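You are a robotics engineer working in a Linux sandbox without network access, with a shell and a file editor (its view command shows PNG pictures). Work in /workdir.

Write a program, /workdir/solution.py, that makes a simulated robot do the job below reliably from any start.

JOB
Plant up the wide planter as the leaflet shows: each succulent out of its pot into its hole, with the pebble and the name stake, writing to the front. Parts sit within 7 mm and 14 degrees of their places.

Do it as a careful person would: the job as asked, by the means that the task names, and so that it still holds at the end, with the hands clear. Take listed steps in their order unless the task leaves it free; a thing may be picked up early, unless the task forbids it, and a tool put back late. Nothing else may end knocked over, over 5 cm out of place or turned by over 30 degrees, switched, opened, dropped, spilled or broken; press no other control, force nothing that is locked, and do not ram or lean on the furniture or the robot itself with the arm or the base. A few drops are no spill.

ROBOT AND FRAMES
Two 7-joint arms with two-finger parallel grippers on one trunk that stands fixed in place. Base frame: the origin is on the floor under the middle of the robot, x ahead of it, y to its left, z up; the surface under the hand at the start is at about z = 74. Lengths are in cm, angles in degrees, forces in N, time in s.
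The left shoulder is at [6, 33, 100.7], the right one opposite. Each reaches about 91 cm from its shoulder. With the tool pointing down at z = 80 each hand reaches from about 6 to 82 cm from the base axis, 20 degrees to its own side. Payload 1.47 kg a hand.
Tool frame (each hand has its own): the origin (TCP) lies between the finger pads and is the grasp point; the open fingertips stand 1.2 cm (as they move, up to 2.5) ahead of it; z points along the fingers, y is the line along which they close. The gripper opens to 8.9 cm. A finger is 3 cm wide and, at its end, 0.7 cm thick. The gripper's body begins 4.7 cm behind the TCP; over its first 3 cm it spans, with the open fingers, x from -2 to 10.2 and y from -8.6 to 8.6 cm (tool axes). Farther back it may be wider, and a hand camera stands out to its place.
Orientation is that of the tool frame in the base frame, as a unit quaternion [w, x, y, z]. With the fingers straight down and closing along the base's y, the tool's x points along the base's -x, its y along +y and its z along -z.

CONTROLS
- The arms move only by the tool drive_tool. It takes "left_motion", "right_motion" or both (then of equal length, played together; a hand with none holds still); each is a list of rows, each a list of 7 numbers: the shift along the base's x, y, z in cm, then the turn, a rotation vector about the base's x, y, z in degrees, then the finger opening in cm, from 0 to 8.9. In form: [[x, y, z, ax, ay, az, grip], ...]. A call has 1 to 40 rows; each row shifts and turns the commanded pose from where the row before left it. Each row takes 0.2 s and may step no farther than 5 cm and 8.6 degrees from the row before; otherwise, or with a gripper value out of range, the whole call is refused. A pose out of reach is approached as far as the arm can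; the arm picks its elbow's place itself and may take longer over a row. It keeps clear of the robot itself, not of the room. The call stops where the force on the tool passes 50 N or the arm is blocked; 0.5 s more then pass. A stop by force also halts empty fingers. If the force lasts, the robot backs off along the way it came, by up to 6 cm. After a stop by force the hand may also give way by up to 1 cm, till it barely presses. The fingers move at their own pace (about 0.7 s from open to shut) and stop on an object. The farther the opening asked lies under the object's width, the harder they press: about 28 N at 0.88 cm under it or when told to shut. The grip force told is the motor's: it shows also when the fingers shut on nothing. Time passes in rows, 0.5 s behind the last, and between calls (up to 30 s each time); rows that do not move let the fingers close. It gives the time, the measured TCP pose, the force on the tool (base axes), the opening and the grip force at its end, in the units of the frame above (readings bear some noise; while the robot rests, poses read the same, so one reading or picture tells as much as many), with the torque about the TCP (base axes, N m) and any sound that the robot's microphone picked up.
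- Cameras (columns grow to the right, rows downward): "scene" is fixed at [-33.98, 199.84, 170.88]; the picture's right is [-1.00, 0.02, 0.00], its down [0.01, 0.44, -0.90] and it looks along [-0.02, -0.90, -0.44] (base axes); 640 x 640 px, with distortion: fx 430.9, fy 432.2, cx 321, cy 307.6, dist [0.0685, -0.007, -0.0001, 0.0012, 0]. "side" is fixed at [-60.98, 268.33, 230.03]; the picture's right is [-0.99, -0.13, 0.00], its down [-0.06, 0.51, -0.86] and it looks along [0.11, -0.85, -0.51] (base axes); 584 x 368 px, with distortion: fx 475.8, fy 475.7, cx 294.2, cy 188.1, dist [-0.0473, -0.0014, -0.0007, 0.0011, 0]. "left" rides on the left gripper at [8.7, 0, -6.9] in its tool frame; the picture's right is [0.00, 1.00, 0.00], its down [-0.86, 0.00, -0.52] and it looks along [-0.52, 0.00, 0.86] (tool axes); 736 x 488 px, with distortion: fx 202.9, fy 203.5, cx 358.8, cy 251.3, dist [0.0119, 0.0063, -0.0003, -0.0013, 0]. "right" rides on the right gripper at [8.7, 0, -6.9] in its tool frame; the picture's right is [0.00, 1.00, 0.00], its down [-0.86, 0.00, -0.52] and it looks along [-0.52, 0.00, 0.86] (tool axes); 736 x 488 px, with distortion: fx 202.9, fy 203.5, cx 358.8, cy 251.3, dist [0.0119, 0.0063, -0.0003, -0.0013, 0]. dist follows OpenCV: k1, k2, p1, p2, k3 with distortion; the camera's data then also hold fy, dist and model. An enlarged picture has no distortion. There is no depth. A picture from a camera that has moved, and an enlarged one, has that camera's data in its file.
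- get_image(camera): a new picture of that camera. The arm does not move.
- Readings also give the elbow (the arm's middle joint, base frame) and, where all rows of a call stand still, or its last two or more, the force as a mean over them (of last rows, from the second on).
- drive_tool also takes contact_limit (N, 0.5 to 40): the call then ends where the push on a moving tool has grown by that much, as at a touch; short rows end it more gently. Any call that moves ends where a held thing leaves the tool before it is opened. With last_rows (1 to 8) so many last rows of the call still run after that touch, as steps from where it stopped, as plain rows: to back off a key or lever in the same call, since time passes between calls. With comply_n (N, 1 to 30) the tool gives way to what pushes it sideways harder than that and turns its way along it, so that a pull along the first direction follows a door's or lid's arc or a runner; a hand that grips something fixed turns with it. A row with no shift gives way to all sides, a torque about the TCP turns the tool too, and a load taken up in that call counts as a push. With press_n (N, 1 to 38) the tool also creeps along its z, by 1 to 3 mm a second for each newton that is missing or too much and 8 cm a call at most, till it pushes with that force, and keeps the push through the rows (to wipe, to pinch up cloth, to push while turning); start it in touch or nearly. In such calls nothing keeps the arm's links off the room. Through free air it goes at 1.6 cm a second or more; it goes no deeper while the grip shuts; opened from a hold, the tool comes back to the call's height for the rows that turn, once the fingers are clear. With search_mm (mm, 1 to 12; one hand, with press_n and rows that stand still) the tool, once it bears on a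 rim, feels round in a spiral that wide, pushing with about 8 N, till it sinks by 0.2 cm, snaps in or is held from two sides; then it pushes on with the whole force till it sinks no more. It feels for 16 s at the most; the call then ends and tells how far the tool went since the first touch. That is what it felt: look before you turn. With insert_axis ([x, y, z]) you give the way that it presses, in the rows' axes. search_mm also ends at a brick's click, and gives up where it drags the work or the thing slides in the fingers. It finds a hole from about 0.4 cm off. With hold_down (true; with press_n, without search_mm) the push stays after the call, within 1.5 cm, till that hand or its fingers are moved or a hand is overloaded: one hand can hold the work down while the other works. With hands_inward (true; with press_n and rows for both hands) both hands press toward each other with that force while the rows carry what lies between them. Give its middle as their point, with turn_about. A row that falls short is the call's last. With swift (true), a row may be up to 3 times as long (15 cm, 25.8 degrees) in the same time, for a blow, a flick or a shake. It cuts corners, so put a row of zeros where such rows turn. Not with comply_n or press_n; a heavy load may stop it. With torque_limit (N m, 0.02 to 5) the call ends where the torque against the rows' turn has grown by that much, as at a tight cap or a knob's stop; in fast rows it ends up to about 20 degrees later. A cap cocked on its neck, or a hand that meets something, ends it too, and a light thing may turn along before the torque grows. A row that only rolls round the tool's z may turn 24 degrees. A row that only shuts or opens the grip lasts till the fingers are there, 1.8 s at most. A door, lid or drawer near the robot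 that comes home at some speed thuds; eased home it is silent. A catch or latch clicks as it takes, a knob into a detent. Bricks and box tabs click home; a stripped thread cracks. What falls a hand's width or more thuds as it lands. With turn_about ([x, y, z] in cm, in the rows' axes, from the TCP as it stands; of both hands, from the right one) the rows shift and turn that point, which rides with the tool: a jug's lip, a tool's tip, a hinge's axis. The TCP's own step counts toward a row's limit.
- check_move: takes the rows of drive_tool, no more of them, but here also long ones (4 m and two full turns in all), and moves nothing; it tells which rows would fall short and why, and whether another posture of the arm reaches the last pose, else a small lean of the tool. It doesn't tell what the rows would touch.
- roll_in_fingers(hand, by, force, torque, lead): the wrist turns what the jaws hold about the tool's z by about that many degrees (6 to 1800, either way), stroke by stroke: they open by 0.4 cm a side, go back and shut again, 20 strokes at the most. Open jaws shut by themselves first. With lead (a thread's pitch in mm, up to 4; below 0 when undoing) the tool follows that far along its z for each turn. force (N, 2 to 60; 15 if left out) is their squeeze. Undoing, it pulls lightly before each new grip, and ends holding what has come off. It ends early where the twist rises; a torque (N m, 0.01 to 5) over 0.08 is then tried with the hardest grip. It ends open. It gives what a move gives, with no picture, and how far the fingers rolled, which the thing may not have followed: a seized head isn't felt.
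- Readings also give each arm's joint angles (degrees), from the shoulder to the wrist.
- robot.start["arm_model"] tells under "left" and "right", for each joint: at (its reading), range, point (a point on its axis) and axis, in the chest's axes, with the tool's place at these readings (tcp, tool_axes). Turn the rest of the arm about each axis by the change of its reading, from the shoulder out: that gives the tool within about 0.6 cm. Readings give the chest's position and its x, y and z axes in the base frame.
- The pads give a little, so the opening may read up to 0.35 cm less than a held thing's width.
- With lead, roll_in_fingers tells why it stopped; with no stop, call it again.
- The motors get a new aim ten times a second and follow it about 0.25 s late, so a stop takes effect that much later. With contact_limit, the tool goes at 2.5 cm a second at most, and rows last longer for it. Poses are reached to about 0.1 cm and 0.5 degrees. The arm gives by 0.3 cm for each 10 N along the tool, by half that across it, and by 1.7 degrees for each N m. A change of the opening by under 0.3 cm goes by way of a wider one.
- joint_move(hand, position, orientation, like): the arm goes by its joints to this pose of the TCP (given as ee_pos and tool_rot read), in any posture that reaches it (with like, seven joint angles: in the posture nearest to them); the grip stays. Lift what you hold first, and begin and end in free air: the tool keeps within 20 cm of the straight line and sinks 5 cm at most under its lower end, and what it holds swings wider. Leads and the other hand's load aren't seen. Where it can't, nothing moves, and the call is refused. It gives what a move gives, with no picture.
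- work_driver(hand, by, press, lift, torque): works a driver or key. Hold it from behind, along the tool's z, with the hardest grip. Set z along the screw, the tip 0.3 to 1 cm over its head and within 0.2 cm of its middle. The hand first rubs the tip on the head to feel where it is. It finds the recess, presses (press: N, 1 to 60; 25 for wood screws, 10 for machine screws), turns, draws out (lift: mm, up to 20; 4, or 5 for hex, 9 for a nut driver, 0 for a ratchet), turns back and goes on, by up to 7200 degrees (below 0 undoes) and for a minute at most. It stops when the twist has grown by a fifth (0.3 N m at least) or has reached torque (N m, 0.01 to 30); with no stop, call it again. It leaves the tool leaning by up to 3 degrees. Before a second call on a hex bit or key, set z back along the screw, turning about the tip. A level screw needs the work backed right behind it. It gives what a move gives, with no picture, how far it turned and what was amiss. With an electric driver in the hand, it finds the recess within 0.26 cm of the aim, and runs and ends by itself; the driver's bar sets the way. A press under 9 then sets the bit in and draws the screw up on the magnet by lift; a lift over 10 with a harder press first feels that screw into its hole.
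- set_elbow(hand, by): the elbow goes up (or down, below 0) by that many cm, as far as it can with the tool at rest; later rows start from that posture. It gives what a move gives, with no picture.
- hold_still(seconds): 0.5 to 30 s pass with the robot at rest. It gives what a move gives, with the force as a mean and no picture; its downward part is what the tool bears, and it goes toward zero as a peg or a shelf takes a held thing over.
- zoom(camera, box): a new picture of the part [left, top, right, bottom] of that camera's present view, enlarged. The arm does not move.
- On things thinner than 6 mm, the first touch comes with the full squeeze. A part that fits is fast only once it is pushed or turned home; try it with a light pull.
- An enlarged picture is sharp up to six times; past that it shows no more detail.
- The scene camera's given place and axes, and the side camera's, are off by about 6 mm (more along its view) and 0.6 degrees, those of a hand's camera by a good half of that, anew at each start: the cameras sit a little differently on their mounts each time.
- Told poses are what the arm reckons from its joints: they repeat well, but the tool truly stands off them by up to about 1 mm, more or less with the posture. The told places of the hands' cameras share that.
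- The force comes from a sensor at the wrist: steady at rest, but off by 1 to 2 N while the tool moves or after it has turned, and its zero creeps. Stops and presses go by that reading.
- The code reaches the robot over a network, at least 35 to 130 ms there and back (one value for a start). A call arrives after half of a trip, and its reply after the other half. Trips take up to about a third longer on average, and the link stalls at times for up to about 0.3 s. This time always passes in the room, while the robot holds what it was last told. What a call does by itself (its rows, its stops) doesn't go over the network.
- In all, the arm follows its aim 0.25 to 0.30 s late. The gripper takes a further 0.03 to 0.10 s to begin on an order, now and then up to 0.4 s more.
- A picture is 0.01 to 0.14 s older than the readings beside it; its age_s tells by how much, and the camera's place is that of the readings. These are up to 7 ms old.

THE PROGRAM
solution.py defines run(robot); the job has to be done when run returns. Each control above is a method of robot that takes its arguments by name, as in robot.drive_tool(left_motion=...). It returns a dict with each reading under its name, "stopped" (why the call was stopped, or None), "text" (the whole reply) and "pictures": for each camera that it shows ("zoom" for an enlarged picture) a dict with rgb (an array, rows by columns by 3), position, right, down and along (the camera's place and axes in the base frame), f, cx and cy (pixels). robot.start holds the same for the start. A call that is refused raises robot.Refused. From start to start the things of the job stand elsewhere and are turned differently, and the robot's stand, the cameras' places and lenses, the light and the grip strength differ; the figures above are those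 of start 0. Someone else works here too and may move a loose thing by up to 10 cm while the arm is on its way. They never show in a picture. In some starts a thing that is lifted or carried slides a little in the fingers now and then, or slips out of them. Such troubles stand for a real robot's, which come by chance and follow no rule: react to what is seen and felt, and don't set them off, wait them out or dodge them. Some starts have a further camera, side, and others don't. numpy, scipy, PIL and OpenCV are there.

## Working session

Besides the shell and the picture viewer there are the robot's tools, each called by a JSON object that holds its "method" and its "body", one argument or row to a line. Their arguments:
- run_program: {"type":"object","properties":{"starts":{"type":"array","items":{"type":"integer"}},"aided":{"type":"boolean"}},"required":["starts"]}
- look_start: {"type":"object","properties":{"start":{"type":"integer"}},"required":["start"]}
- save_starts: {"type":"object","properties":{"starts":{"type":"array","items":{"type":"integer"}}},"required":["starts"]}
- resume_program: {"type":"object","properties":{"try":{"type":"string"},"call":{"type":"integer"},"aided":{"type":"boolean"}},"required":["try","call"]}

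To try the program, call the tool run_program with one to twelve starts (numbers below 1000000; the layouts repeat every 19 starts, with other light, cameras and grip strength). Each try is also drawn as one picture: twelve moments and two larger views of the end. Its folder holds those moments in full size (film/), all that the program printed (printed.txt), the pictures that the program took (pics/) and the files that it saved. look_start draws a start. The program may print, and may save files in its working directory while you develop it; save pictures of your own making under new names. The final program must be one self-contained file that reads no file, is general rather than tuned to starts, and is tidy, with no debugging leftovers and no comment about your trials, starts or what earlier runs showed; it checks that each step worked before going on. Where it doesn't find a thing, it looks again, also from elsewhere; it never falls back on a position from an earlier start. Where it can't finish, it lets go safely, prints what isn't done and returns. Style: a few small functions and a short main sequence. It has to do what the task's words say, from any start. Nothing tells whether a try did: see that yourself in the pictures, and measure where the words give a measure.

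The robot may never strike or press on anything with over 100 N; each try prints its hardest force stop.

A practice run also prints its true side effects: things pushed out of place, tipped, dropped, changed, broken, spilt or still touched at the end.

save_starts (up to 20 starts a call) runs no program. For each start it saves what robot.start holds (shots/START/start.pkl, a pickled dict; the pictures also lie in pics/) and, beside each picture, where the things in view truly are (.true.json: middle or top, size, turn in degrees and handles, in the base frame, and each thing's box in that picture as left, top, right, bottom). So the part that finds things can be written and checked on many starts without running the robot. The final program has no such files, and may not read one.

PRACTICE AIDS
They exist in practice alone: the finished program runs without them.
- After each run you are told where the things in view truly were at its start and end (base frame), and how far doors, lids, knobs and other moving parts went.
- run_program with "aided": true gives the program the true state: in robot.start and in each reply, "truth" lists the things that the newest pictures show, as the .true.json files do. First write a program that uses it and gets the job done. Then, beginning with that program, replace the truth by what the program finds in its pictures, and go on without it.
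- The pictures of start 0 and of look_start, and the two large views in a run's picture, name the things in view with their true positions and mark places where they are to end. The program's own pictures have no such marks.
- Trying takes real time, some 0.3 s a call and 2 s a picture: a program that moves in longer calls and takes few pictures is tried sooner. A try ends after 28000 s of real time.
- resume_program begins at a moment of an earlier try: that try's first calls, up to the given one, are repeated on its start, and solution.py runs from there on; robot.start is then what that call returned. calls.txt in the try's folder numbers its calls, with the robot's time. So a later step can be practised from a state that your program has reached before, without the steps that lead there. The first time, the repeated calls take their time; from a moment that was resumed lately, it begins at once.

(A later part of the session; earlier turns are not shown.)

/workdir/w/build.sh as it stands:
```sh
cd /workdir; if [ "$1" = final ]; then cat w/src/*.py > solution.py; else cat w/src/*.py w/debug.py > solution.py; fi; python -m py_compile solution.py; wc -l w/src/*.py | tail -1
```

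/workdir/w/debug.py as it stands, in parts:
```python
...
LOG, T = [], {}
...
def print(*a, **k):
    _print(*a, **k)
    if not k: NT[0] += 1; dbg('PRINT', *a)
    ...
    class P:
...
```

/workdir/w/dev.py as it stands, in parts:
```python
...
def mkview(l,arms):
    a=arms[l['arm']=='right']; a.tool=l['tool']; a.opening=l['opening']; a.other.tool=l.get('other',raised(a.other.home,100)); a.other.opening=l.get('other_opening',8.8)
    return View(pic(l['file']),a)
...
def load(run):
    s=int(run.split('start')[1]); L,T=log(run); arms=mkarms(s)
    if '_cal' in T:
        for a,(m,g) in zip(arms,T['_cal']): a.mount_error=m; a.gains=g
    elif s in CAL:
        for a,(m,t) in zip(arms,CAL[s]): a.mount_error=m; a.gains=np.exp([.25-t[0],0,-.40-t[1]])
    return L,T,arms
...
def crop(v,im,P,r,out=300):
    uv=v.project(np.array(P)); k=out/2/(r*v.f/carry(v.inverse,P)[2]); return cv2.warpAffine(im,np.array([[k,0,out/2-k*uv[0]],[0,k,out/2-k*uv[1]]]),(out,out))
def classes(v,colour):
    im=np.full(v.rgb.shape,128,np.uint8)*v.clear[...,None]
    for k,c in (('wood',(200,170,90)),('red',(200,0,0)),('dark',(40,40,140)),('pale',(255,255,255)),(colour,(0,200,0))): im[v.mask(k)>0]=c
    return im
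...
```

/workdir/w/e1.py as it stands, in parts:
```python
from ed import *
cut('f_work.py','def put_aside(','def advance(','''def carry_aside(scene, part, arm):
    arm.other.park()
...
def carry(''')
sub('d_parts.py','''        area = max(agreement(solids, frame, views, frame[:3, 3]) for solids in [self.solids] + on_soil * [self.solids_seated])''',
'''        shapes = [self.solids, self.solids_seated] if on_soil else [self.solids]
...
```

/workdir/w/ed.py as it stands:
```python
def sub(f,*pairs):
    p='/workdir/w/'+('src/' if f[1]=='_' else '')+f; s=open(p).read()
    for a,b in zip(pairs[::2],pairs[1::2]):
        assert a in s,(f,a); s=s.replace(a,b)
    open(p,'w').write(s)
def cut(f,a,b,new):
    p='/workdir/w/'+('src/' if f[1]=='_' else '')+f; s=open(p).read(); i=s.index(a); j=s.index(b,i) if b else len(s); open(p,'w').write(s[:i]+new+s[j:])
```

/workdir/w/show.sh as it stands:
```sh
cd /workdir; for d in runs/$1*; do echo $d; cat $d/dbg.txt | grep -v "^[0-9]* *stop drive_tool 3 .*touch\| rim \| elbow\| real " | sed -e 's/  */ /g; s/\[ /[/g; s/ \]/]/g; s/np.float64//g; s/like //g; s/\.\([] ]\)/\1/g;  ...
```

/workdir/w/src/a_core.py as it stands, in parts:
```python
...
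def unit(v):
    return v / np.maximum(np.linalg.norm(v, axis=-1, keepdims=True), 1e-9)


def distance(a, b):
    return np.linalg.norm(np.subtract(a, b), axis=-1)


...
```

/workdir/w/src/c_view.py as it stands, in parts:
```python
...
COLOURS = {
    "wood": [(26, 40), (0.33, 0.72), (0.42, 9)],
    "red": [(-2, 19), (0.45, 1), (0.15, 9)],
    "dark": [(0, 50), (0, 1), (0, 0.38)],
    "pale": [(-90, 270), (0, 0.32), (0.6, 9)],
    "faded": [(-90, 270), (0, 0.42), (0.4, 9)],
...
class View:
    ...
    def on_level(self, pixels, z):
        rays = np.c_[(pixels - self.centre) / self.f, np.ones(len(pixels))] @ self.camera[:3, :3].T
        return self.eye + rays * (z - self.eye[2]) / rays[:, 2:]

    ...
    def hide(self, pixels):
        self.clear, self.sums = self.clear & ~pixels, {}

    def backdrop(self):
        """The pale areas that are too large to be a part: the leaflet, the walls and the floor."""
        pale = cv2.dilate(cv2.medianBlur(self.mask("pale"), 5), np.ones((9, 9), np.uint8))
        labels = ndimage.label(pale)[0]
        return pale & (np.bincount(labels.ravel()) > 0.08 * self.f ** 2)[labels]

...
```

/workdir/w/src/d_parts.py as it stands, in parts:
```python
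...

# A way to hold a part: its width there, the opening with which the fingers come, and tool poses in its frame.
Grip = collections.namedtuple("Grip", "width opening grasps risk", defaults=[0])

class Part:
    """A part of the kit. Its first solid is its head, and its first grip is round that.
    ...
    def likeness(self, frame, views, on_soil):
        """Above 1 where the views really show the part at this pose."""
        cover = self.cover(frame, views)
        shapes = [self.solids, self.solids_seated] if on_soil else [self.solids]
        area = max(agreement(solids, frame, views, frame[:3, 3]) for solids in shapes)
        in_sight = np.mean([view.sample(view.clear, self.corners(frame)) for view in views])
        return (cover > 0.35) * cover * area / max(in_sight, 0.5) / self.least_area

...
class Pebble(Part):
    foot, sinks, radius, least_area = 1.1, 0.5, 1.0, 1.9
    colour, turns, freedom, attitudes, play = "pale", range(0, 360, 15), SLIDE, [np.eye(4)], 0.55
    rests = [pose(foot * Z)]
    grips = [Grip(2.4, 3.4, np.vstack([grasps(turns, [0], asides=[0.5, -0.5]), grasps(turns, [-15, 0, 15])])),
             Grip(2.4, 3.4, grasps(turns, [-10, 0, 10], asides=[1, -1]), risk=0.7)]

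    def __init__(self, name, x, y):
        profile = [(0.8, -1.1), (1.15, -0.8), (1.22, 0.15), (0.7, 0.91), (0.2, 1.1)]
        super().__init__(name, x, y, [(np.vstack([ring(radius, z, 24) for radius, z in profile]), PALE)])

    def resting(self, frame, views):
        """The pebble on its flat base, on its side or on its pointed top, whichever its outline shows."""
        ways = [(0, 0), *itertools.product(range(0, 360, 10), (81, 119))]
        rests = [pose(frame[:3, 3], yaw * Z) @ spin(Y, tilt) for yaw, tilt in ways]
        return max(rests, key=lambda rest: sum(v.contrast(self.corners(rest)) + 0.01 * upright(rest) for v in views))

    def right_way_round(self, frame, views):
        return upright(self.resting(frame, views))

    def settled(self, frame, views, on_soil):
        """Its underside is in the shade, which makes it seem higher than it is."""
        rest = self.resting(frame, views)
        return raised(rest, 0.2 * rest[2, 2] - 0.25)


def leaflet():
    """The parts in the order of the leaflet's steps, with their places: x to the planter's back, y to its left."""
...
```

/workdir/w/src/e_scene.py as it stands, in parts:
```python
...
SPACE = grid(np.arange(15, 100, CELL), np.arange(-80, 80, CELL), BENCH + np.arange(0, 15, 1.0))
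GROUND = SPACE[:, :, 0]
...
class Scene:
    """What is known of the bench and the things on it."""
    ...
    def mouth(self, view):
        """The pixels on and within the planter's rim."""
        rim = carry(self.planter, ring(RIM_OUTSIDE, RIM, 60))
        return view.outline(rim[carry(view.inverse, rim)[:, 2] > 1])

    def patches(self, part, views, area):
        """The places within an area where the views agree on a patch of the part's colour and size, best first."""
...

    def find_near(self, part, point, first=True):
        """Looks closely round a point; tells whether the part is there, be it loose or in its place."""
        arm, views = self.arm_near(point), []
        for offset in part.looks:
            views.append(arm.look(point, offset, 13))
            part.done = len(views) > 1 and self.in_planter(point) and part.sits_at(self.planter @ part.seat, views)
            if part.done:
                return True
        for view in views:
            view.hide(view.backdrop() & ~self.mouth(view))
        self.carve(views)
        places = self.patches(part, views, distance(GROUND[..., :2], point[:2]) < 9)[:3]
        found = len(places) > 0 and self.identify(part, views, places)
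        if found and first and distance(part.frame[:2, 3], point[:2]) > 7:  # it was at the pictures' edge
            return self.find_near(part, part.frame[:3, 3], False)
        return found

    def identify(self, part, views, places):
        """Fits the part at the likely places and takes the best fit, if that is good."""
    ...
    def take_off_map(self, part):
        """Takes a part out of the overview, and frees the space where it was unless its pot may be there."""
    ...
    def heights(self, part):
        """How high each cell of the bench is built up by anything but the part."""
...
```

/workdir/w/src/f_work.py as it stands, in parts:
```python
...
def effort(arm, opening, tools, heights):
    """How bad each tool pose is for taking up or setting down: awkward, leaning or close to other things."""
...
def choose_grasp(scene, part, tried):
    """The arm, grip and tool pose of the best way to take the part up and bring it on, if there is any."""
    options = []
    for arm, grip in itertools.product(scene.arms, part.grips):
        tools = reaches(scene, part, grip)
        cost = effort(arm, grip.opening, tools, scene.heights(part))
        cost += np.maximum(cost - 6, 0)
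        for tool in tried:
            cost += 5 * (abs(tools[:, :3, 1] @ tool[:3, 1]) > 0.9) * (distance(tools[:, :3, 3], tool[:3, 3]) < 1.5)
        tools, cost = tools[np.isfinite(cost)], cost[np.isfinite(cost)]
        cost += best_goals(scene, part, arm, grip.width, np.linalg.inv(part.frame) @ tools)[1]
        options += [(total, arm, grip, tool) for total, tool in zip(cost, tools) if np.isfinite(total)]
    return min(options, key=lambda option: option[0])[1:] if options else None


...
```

View /tmp/m.png

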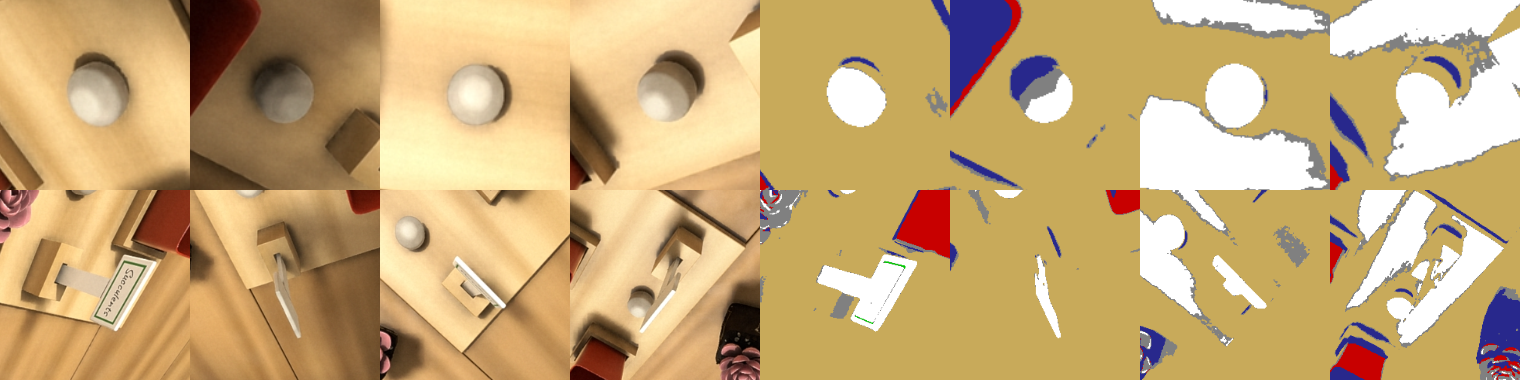

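```bash
cd /workdir/w && cat rp.py data.py; ls -d ../runs/0[3-5]* | sed 's/.*runs.//' | tr '\n' ' '; nproc; df -h /workdir | tail -1
```

```text
# replay the planner on a logged run: rp(run, index after the four views)
from dev import *
def rp(run,i):
    L,T,arms=load(run); s=Scene.__new__(Scene); s.arms=arms; s.planter=T['_planter']; s.parts=leaflet(); c=s.planter[:3,3]
    s.on_bench=(GROUND[...,0]>29)&(abs(GROUND[...,1]-c[1])<61); s.filled=np.ones(SPACE.shape[:3],bool)
    s.carve([mkview(l,arms) for l in L[:14]]); p=next(p for p in s.parts if p.name==L[i-1]['part']); vs=[mkview(l,arms) for l in L[i-4:i]]
    for q in s.parts[:s.parts.index(p)]: q.done=True
    s.carve(vs); assert s.identify(p,vs,s.patches(p,vs,distance(GROUND[...,:2],L[i-1]['F'][:2,3])<9)[:3])
    for a in arms: a.bench_end=a.side*max(52,a.side*c[1]+61); a.tool=a.home; a.back=c[0]+20
    return s,p
if __name__=='__main__':
    s,p=rp(sys.argv[1],int(sys.argv[2]))
    print([np.isnan([c for _,c in destinations(s,p,a)]).sum() for a in s.arms],[s.free_spot(p,a) for a in s.arms])
    a,g,t=choose_grasp(s,p,[]); print(a.name,a.coordinates(t))
import pickle,glob,json,cv2,numpy as np,os
RUNS=['007_start0','007_start1','008_start2','007_start4','005_start5','007_start7','007_start8','005_start9','008_start10','007_start11','007_start12','007_start13','008_start14','008_start16','008_start18']
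def pic(f):
    j=json.load(open(f[:-4]+'.json'));j={k:(np.array(v) if isinstance(v,list) else v) for k,v in j.items()};j['rgb']=cv2.imread(f)[...,::-1].copy();return j
def log(run):
    L,T=pickle.load(open(f'/workdir/runs/{run}/log.pkl','rb'))
    for l,f in zip(L,sorted(glob.glob(f'/workdir/runs/{run}/pics/*zoom.png'),key=lambda f:int(os.path.basename(f).split('_')[0]))): l['file']=f
    return L,T
def tile(ims,cols,w=None,out='/tmp/m.png'):
    if w: ims=[cv2.resize(i,(w,i.shape[0]*w//i.shape[1]),interpolation=cv2.INTER_AREA) for i in ims]
    h=max(i.shape[0] for i in ims);w=max(i.shape[1] for i in ims);M=np.zeros((-(-len(ims)//cols)*h,cols*w,3),np.uint8)
    for k,i in enumerate(ims): M[k//cols*h:k//cols*h+i.shape[0],k%cols*w:k%cols*w+i.shape[1]]=i if i.ndim==3 else i[...,None]
    cv2.imwrite(out,M[...,::-1])
030_start5 031_start3 032_start103 032_start110 033_start122 033_start125 034_start123 034_start127 034_start132 035_start115 035_start146 035_start151 036_start115 037_start115 038_start115 039_start146 040_start146 041_start146 042_start190 042_start192 042_start195 042_start197 043_start22 043_start23 044_start193 044_start194 044_start196 044_start200 044_start202 044_start203 044_start204 044_start206 049_start226 050_start216 050_start228 050_start229 050_start231 050_start234 050_start237 050_start240 050_start242 051_start1 052_start229 053_start211 053_start214 053_start222 053_start224 053_start225 053_start227 053_start248 053_start253 054_start227 055_start227 056_start227 057_start227 058_start260 058_start261 058_start262 058_start263 058_start264 058_start265 058_start266 058_start267 059_start262 2
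/dev/vda        252G  6.1G   76G   8% /
```

```bash
cd /workdir/w && cat > evp.py <<'E'
from dev import *
import multiprocessing as mp
RUNS=[r.split('/')[-1] for k in ('032','033','034','035','042','044','049','050','053','058') for r in sorted(glob.glob(f'/workdir/runs/{k}_*'))]
if len(sys.argv)>2: RUNS=sys.argv[2:]
def one(run):
    try: L,T,arms=load(run)
    except Exception as e: return run,None
    if T.get('_planter') is None: return run,None
    s=Scene.__new__(Scene); s.arms=arms; s.planter=T['_planter']; s.parts=leaflet(); c=s.planter[:3,3]; s.holder=None
    s.on_bench=(GROUND[...,0]>c[0]-36)&(abs(GROUND[...,1]-c[1])<61); s.filled=np.ones(SPACE.shape[:3],bool)
    ov=[mkview(l,arms) for l in L[:6]]
    for v in ov: v.hide(v.backdrop())
    out={}
    for p in s.parts[:7]:
        idx=[i for i,l in enumerate(L) if l['part']==p.name and l['tag']=='pick_up' and 'F' in l]
        if not idx: continue
        i=idx[0]; F=L[i]['F']
        if p.name[0] in 'wnr':
            pl=s.patches(p,ov,True); rank=np.flatnonzero(distance(pl[:,:2],F[:2,3])<3.5)
            vs=[mkview(l,arms) for l in L[i-4:i]]
            for v in vs: v.hide(v.backdrop()&~s.mouth(v))
            pl=s.patches(p,vs,distance(GROUND[...,:2],F[:2,3])<9)[:3]
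            ok=len(pl)>0 and s.identify(p,vs,pl); G=p.frame if ok else F
            out[p.name[0]]=(int(rank[0]) if len(rank) else -1, round(float(p.likeness(G,vs,False)),1), round(float(distance(G[:3,3],F[:3,3])),1) if ok else 'X')
        p.frame=F; s.take_off_map(p); p.done=True
    return run,out
if __name__=='__main__':
    cv2.setNumThreads(1)
    R=dict(mp.Pool(2).map(one,RUNS,1)); pickle.dump(R,open(sys.argv[1],'wb'))
    for k,v in R.items():
        if v: print(k[9:],str(v).replace("'",'').replace(' ',''),end=' | ')
E
export OMP_NUM_THREADS=1 OPENBLAS_NUM_THREADS=1; time python evp.py base.pkl
```

```text
multiprocessing.pool.RemoteTraceback: 
"""
Traceback (most recent call last):
  File "/workdir/w/evp.py", line 25, in one
    p.frame=F; s.take_off_map(p); p.done=True
               ~~~~~~~~~~~~~~^^^
  File "/workdir/w/src/e_scene.py", line 180, in take_off_map
    for view in self.overview:
                ^^^^^^^^^^^^^
AttributeError: 'Scene' object has no attribute 'overview'
"""

The above exception was the direct cause of the following exception:

Traceback (most recent call last):
  File "/workdir/w/evp.py", line 29, in <module>
    R=dict(mp.Pool(2).map(one,RUNS,1)); pickle.dump(R,open(sys.argv[1],'wb'))
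           ~~~~~~~~~~~~~~^^^^^^^^^^^^
AttributeError: 'Scene' object has no attribute 'overview'

real	0m10.136s
user	0m15.931s
sys	0m2.561s
```

```bash
cd /workdir/w && sed -i 's/^    ov=\[mkview/    s.overview=ov=[mkview/' evp.py; export OMP_NUM_THREADS=1 OPENBLAS_NUM_THREADS=1; time python evp.py base.pkl 2>&1 | tail -5
```

```text
103 {w:(0,3.1,0.0)} | 110 {w:(0,2.7,0.0),n:(0,2.4,0.0),r:(0,1.8,0.0)} | 122 {w:(0,2.8,0.0),n:(0,1.8,0.0),r:(0,2.3,0.0)} | 125 {w:(0,3.2,0.0),n:(0,2.2,0.0),r:(1,2.3,0.0)} | 123 {w:(0,2.7,0.0),n:(0,2.2,0.0),r:(0,2.4,0.0)} | 115 {w:(0,3.3,0.0),n:(0,1.8,0.0),r:(1,1.6,0.0)} | 146 {w:(0,3.2,0.0),n:(1,1.6,0.0)} | 151 {w:(0,3.3,0.0),n:(0,1.5,0.0),r:(1,2.1,0.0)} | 190 {w:(0,3.3,0.0),n:(0,1.4,0.0),r:(7,1.5,0.0)} | 192 {w:(0,3.2,0.0),n:(0,1.6,0.0),r:(2,1.6,0.0)} | 195 {w:(0,3.4,0.0),n:(1,1.4,0.0),r:(0,1.9,0.0)} | 197 {w:(0,3.2,0.0),n:(0,1.3,0.0),r:(0,1.5,0.0)} | 193 {w:(0,3.3,0.0),n:(0,1.5,0.0),r:(1,1.8,0.0)} | 194 {w:(0,3.2,0.0),n:(0,2.0,0.0),r:(0,2.3,0.0)} | 196 {w:(0,2.5,0.0),n:(1,1.5,0.0),r:(0,1.2,0.0)} | 200 {w:(0,3.3,0.0),n:(0,1.5,0.0),r:(4,2.5,0.0)} | 202 {w:(0,2.9,0.0),n:(0,2.1,0.0),r:(0,1.7,0.0)} | 203 {w:(0,3.2,0.0),n:(1,1.6,0.0),r:(0,1.9,0.0)} | 204 {w:(0,2.5,0.0),n:(0,2.5,0.0),r:(1,2.5,0.0)} | 206 {w:(0,2.9,0.0),n:(0,2.2,0.0),r:(0,1.9,0.0)} | 226 {w:(0,2.8,0.0),n:(1,1.7,0.0),r:(0,2.0,0.0)} | 216 {w:(0,3.5,0.0),n:(0,1.6,0.0),r:(2,1.5,0.0)} | 228 {w:(0,3.4,0.0),n:(0,1.5,0.0),r:(2,2.1,0.0)} | 229 {w:(0,3.4,0.0)} | 231 {w:(0,3.4,0.0),n:(0,1.2,0.0),r:(2,1.7,0.0)} | 234 {w:(0,3.1,0.0),n:(0,1.8,0.0)} | 237 {w:(0,2.9,0.0),n:(0,1.6,0.0),r:(0,1.1,0.0)} | 240 {w:(0,2.5,0.0),n:(0,2.0,0.0),r:(7,1.4,0.0)} | 242 {w:(0,3.2,0.0),n:(0,2.4,0.0),r:(1,2.2,0.0)} | 211 {w:(0,3.5,0.0),n:(0,2.1,0.0),r:(1,3.1,0.0)} | 214 {w:(0,3.4,0.0),n:(1,1.7,0.0),r:(0,1.9,0.0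)} | 222 {w:(0,3.1,0.0),n:(0,1.4,0.0),r:(0,2.2,0.0)} | 224 {w:(0,2.4,0.0),n:(0,2.2,0.0),r:(0,1.9,0.0)} | 225 {w:(0,3.1,0.0),n:(1,1.5,0.0),r:(0,1.4,0.0)} | 227 {w:(0,3.2,0.0)} | 248 {w:(0,3.3,0.0),n:(0,1.9,0.0),r:(0,1.9,0.0)} | 253 {w:(0,2.5,0.0),n:(1,1.8,0.0),r:(0,1.9,0.0)} | 260 {w:(0,3.3,0.0),n:(0,1.5,0.0),r:(1,1.9,0.0)} | 261 {w:(0,2.9,0.0),n:(0,2.0,0.0),r:(0,1.7,0.0)} | 262 {w:(0,2.4,0.0),n:(0,2.5,0.0),r:(1,1.8,0.0)} | 263 {w:(0,2.8,0.0),n:(1,1.6,0.0),r:(0,1.9,0.0)} | 264 {w:(0,2.6,0.0),n:(4,2.4,0.0),r:(1,1.9,0.0)} | 265 {w:(0,3.2,0.0),n:(0,2.3,0.0),r:(1,2.0,0.0)} | 266 {w:(0,3.4,0.0),n:(1,1.7,0.0),r:(6,1.4,0.0)} | 267 {w:(0,3.5,0.0),n:(0,2.1,0.0),r:(1,1.5,0.0)} | 
real	3m24.336s
user	6m14.048s
sys	0m19.521s
```

```bash
cd /workdir/w && cat > t1.py <<'E'
from dev import *
rows=[]
for run,name,r,ovw in (('050_start237','river pebble',3,0),('044_start196','river pebble',3,0),('050_start231','name stake',6,0),('042_start197','name stake',6,0),('042_start190','river pebble',5,1),('050_start240','river pebble',5,1),('058_start266','river pebble',5,1)):
    L,T,arms=load(run)
    i=[i for i,l in enumerate(L) if l['part']==name and l['tag']=='pick_up' and 'F' in l][0]; P=L[i]['F'][:3,3]-2*Z*(name[0]=='n')
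    vs=[mkview(l,arms) for l in (L[2:6] if ovw else L[i-4:i])]
    for v in vs: v.hide(v.backdrop())
    rows.append(np.hstack([crop(v,v.rgb,P,r,150) for v in vs]+[crop(v,classes(v,'green'),P,r,150) for v in vs]))
cv2.imwrite('/tmp/m.png',np.vstack(rows)[...,::-1])
E
python t1.py
```

```text
(no output)
```

View /tmp/m.png

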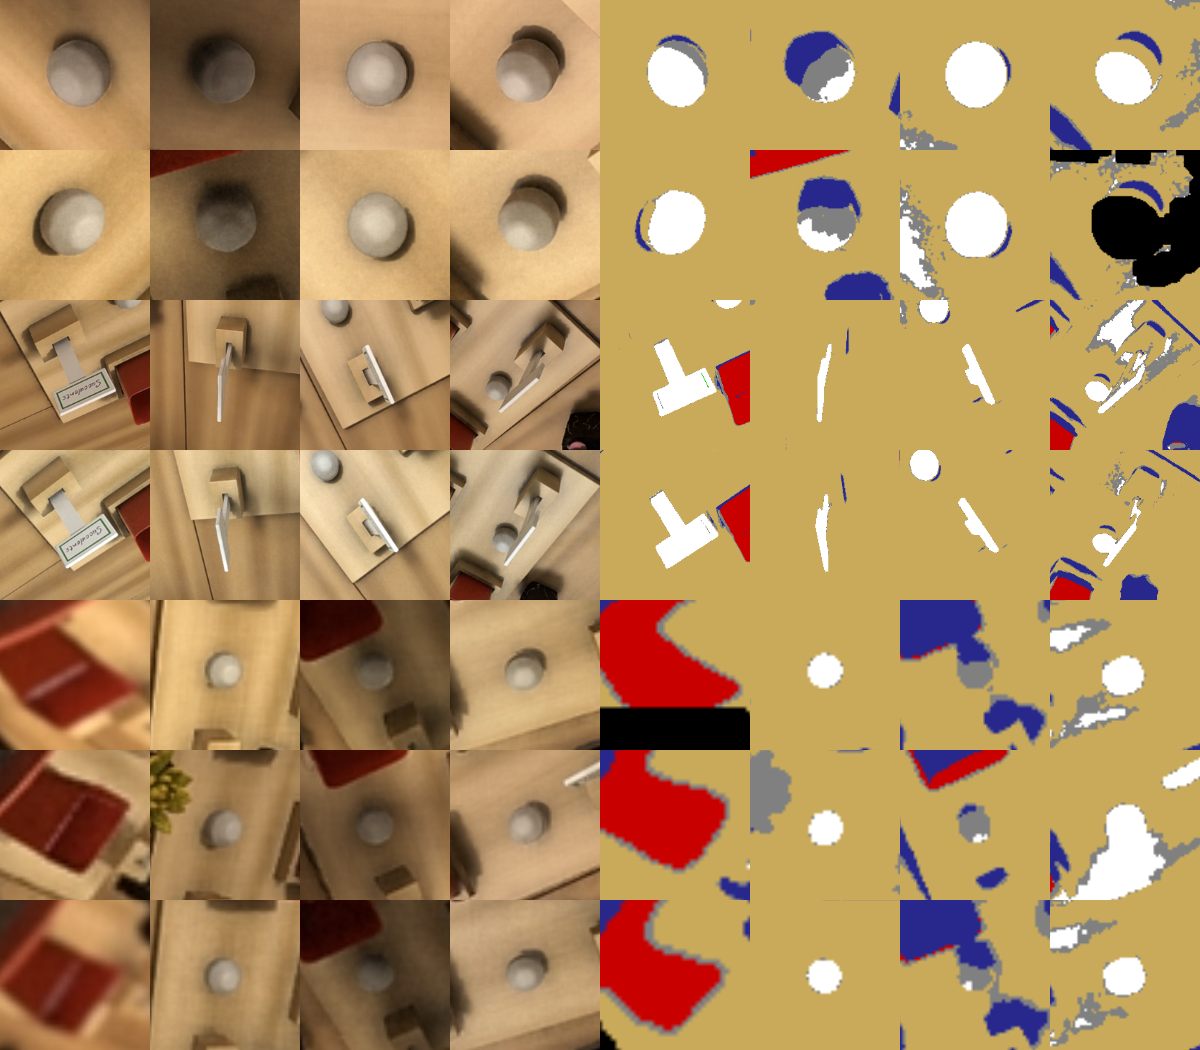

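```bash
cd /workdir/w && cat > evr.py <<'E'
from dev import *
import multiprocessing as mp
RUNS=[r.split('/')[-1] for k in ('032','033','034','035','042','043','044','049','050','051','053','058') for r in sorted(glob.glob(f'/workdir/runs/{k}_*'))]
VAR=[[(-90,270),(0,.32),(.6,9)],[(-90,270),(0,.29),(.42,9)],[(-90,270),(0,.26),(.42,9)]]
def aim(vs):
    A=np.zeros((3,3));b=np.zeros(3)
    for v in vs:
        d=unit(v.on_level(v.size[None]/2,74)[0]-v.eye); M=np.eye(3)-np.outer(d,d); A+=M; b+=M@v.eye
    return np.linalg.solve(A,b)
def one(run):
    try: L,T,arms=load(run)
    except Exception as e: return run,None
    if T.get('_planter') is None: return run,None
    s=Scene.__new__(Scene); s.arms=arms; s.planter=T['_planter']; s.parts=leaflet(); c=s.planter[:3,3]; s.holder=None
    s.on_bench=(GROUND[...,0]>c[0]-36)&(abs(GROUND[...,1]-c[1])<61); s.filled=np.ones(SPACE.shape[:3],bool)
    s.overview=ov=[mkview(l,arms) for l in L[:6]]
    for v in ov: v.hide(v.backdrop())
    for p in s.parts[:7]:
        idx=[i for i,l in enumerate(L) if l['part']==p.name and l['tag']=='pick_up' and 'F' in l]
        if not idx: return run,None
        F=L[idx[0]]['F']
        if p.name[0]!='r': p.frame=F; s.take_off_map(p); p.done=True
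    idx=[i for i,l in enumerate(L) if l['part']==p.name and l['tag']=='find_near']
    groups=[]
    while idx:
        if idx[:4]==list(range(idx[0],idx[0]+4)): groups.append(idx[:4]); idx=idx[4:]
        else: idx=idx[1:]
    out=[]
    for k,var in enumerate(VAR):
        name='grey%d'%k; COLOURS[name]=var; p.colour=name
        p.solids=p.solids_on_soil=p.solids_seated=[(p.solids[0][0],{name:1,"wood":-1,"dark":-.5,"red":-.5})]
        pl=s.patches(p,ov,True); rank=np.flatnonzero(distance(pl[:,:2],F[:2,3])<3.5); res=[]
        for g in groups:
            vs=[mkview(L[i],arms) for i in g]; P=aim(vs); true=g[-1]+1<len(L) and L[g[-1]+1]['tag']=='pick_up'
            for v in vs: v.hide(v.backdrop()&~s.mouth(v))
            pl=s.patches(p,vs,distance(GROUND[...,:2],P[:2])<9)[:3]
            likes=[0]; p.likeness=lambda *a,**kw:(likes.append(Part.likeness(p,*a,**kw)),likes[-1])[1]
            ok=len(pl)>0 and s.identify(p,vs,pl)
            res.append((true,max(likes),p.frame[:3,3]-L[g[-1]+1]['F'][:3,3] if true and ok else P,p.frame[2,3]))
        out.append((int(rank[0]) if len(rank) else -1,res))
    return run,out
if __name__=='__main__':
    cv2.setNumThreads(1)
    R={k:v for k,v in mp.Pool(2).map(one,RUNS,1) if v}
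    for k in range(len(VAR)):
        print(VAR[k]); print(' ranks',sorted(v[k][0] for v in R.values())[-14:])
        print(' true',np.sort([r[1] for v in R.values() for r in v[k][1] if r[0]]).round(1)[[0,1,2,3,4,5,10,20,-1]])
        print(' z',np.percentile([v[k][1][0][3] for v in R.values() if v[k][1][0][0]],[0,10,50,90,100]))
        print(' false',[(n[9:],round(float(r[1]),1),r[2].round().astype(int).tolist()) for n,v in R.items() for r in v[k][1] if not r[0] and r[1]>.25])
E
export OMP_NUM_THREADS=1 OPENBLAS_NUM_THREADS=1; time python evr.py 2>&1 | tail -18
```

```text
  File "/workdir/w/evr.py", line 39, in one
    res.append((true,max(likes),p.frame[:3,3]-L[g[-1]+1]['F'][:3,3] if true and ok else P,p.frame[2,3]))
                                                                                          ~~~~~~~^^^^^
TypeError: 'NoneType' object is not subscriptable
"""

The above exception was the direct cause of the following exception:

Traceback (most recent call last):
  File "/workdir/w/evr.py", line 44, in <module>
    R={k:v for k,v in mp.Pool(2).map(one,RUNS,1) if v}
                      ~~~~~~~~~~~~~~^^^^^^^^^^^^
TypeError: 'NoneType' object is not subscriptable
real	2m41.049s
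user	4m51.233s
sys	0m19.475s
```

```bash
cd /workdir/w && sed -i 's/else P,p.frame\[2,3\]))/else P,p.frame[2,3] if ok else 0))/' evr.py; export OMP_NUM_THREADS=1 OPENBLAS_NUM_THREADS=1; time python evr.py 2>&1 | tail -18
```

```text
[(-90, 270), (0, 0.32), (0.6, 9)]
 ranks [1, 1, 1, 1, 1, 2, 2, 2, 2, 4, 6, 7, 7, 13]
 true [1.2 1.2 1.4 1.4 1.4 1.4 1.6 1.8 3.1]
 z [75.94 76.   76.05 76.17 76.22]
 false [('203', 2.2, [63, 40, 84]), ('203', 1.7, [76, 39, 76]), ('231', 0.6, [74, -1, 82]), ('211', 0.7, [73, 1, 82]), ('264', 1.0, [60, -28, 76])]
[(-90, 270), (0, 0.29), (0.42, 9)]
 ranks [1, 1, 1, 2, 2, 2, 2, 2, 2, 2, 2, 2, 3, 3]
 true [1.3 1.3 1.4 1.4 1.4 1.4 1.5 1.7 2.8]
 z [75.95 75.98 76.03 76.12 76.2 ]
 false [('23', 1.1, [71, 49, 77]), ('203', 2.1, [63, 40, 84]), ('203', 2.0, [76, 39, 76]), ('203', 0.8, [84, 43, 83]), ('231', 1.1, [74, -1, 82]), ('211', 1.2, [73, 1, 82]), ('264', 1.2, [60, -28, 76])]
[(-90, 270), (0, 0.26), (0.42, 9)]
 ranks [1, 1, 1, 2, 2, 2, 2, 2, 2, 2, 2, 2, 3, 3]
 true [0.9 1.  1.  1.1 1.1 1.1 1.2 1.4 2.4]
 z [ 0.   75.97 76.02 76.09 76.22]
 false [('23', 0.8, [60, -33, 79]), ('203', 2.1, [63, 40, 84]), ('203', 2.0, [76, 39, 76]), ('203', 0.8, [84, 43, 83]), ('231', 0.8, [74, -1, 82]), ('211', 1.1, [73, 1, 82]), ('264', 0.9, [60, -28, 76])]
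real	4m25.018s
user	8m5.659s
sys	0m28.775s
```

```bash
cd /workdir/w && python - <<'E'
from ed import *
sub('f_work.py', "cost = effort(arm, grip.opening, tools, scene.heights(part))\n        cost += np.maximum(cost - 6, 0)", "cost = effort(arm, grip.opening, tools, scene.heights(part))\n        cost += np.maximum(cost - 6, 0) + grip.risk")
sub('d_parts.py', "# A way to hold a part: its width there, the opening with which the fingers come, and tool poses in its frame.", "# A way to hold a part: its width there, the fingers' opening as they come, tool poses in its frame, and a handicap.")
sub('d_parts.py', "grasps risk", "grasps handicap", "risk=0.7", "handicap=0.7")
sub('f_work.py', "grip.risk", "grip.handicap")
sub('show.sh', "gr\\|go", "gr\\|we\\|go")
E
sh build.sh
cat > /workdir/w/chk.py <<'E'
# paste-free check is not possible: end truth only comes in the tool's reply
E
ls /workdir/runs/058_start260
```

```text
 1311 total
calls.txt
dbg.txt
film
film.png
log.pkl
pics
printed.txt
solution.py
```

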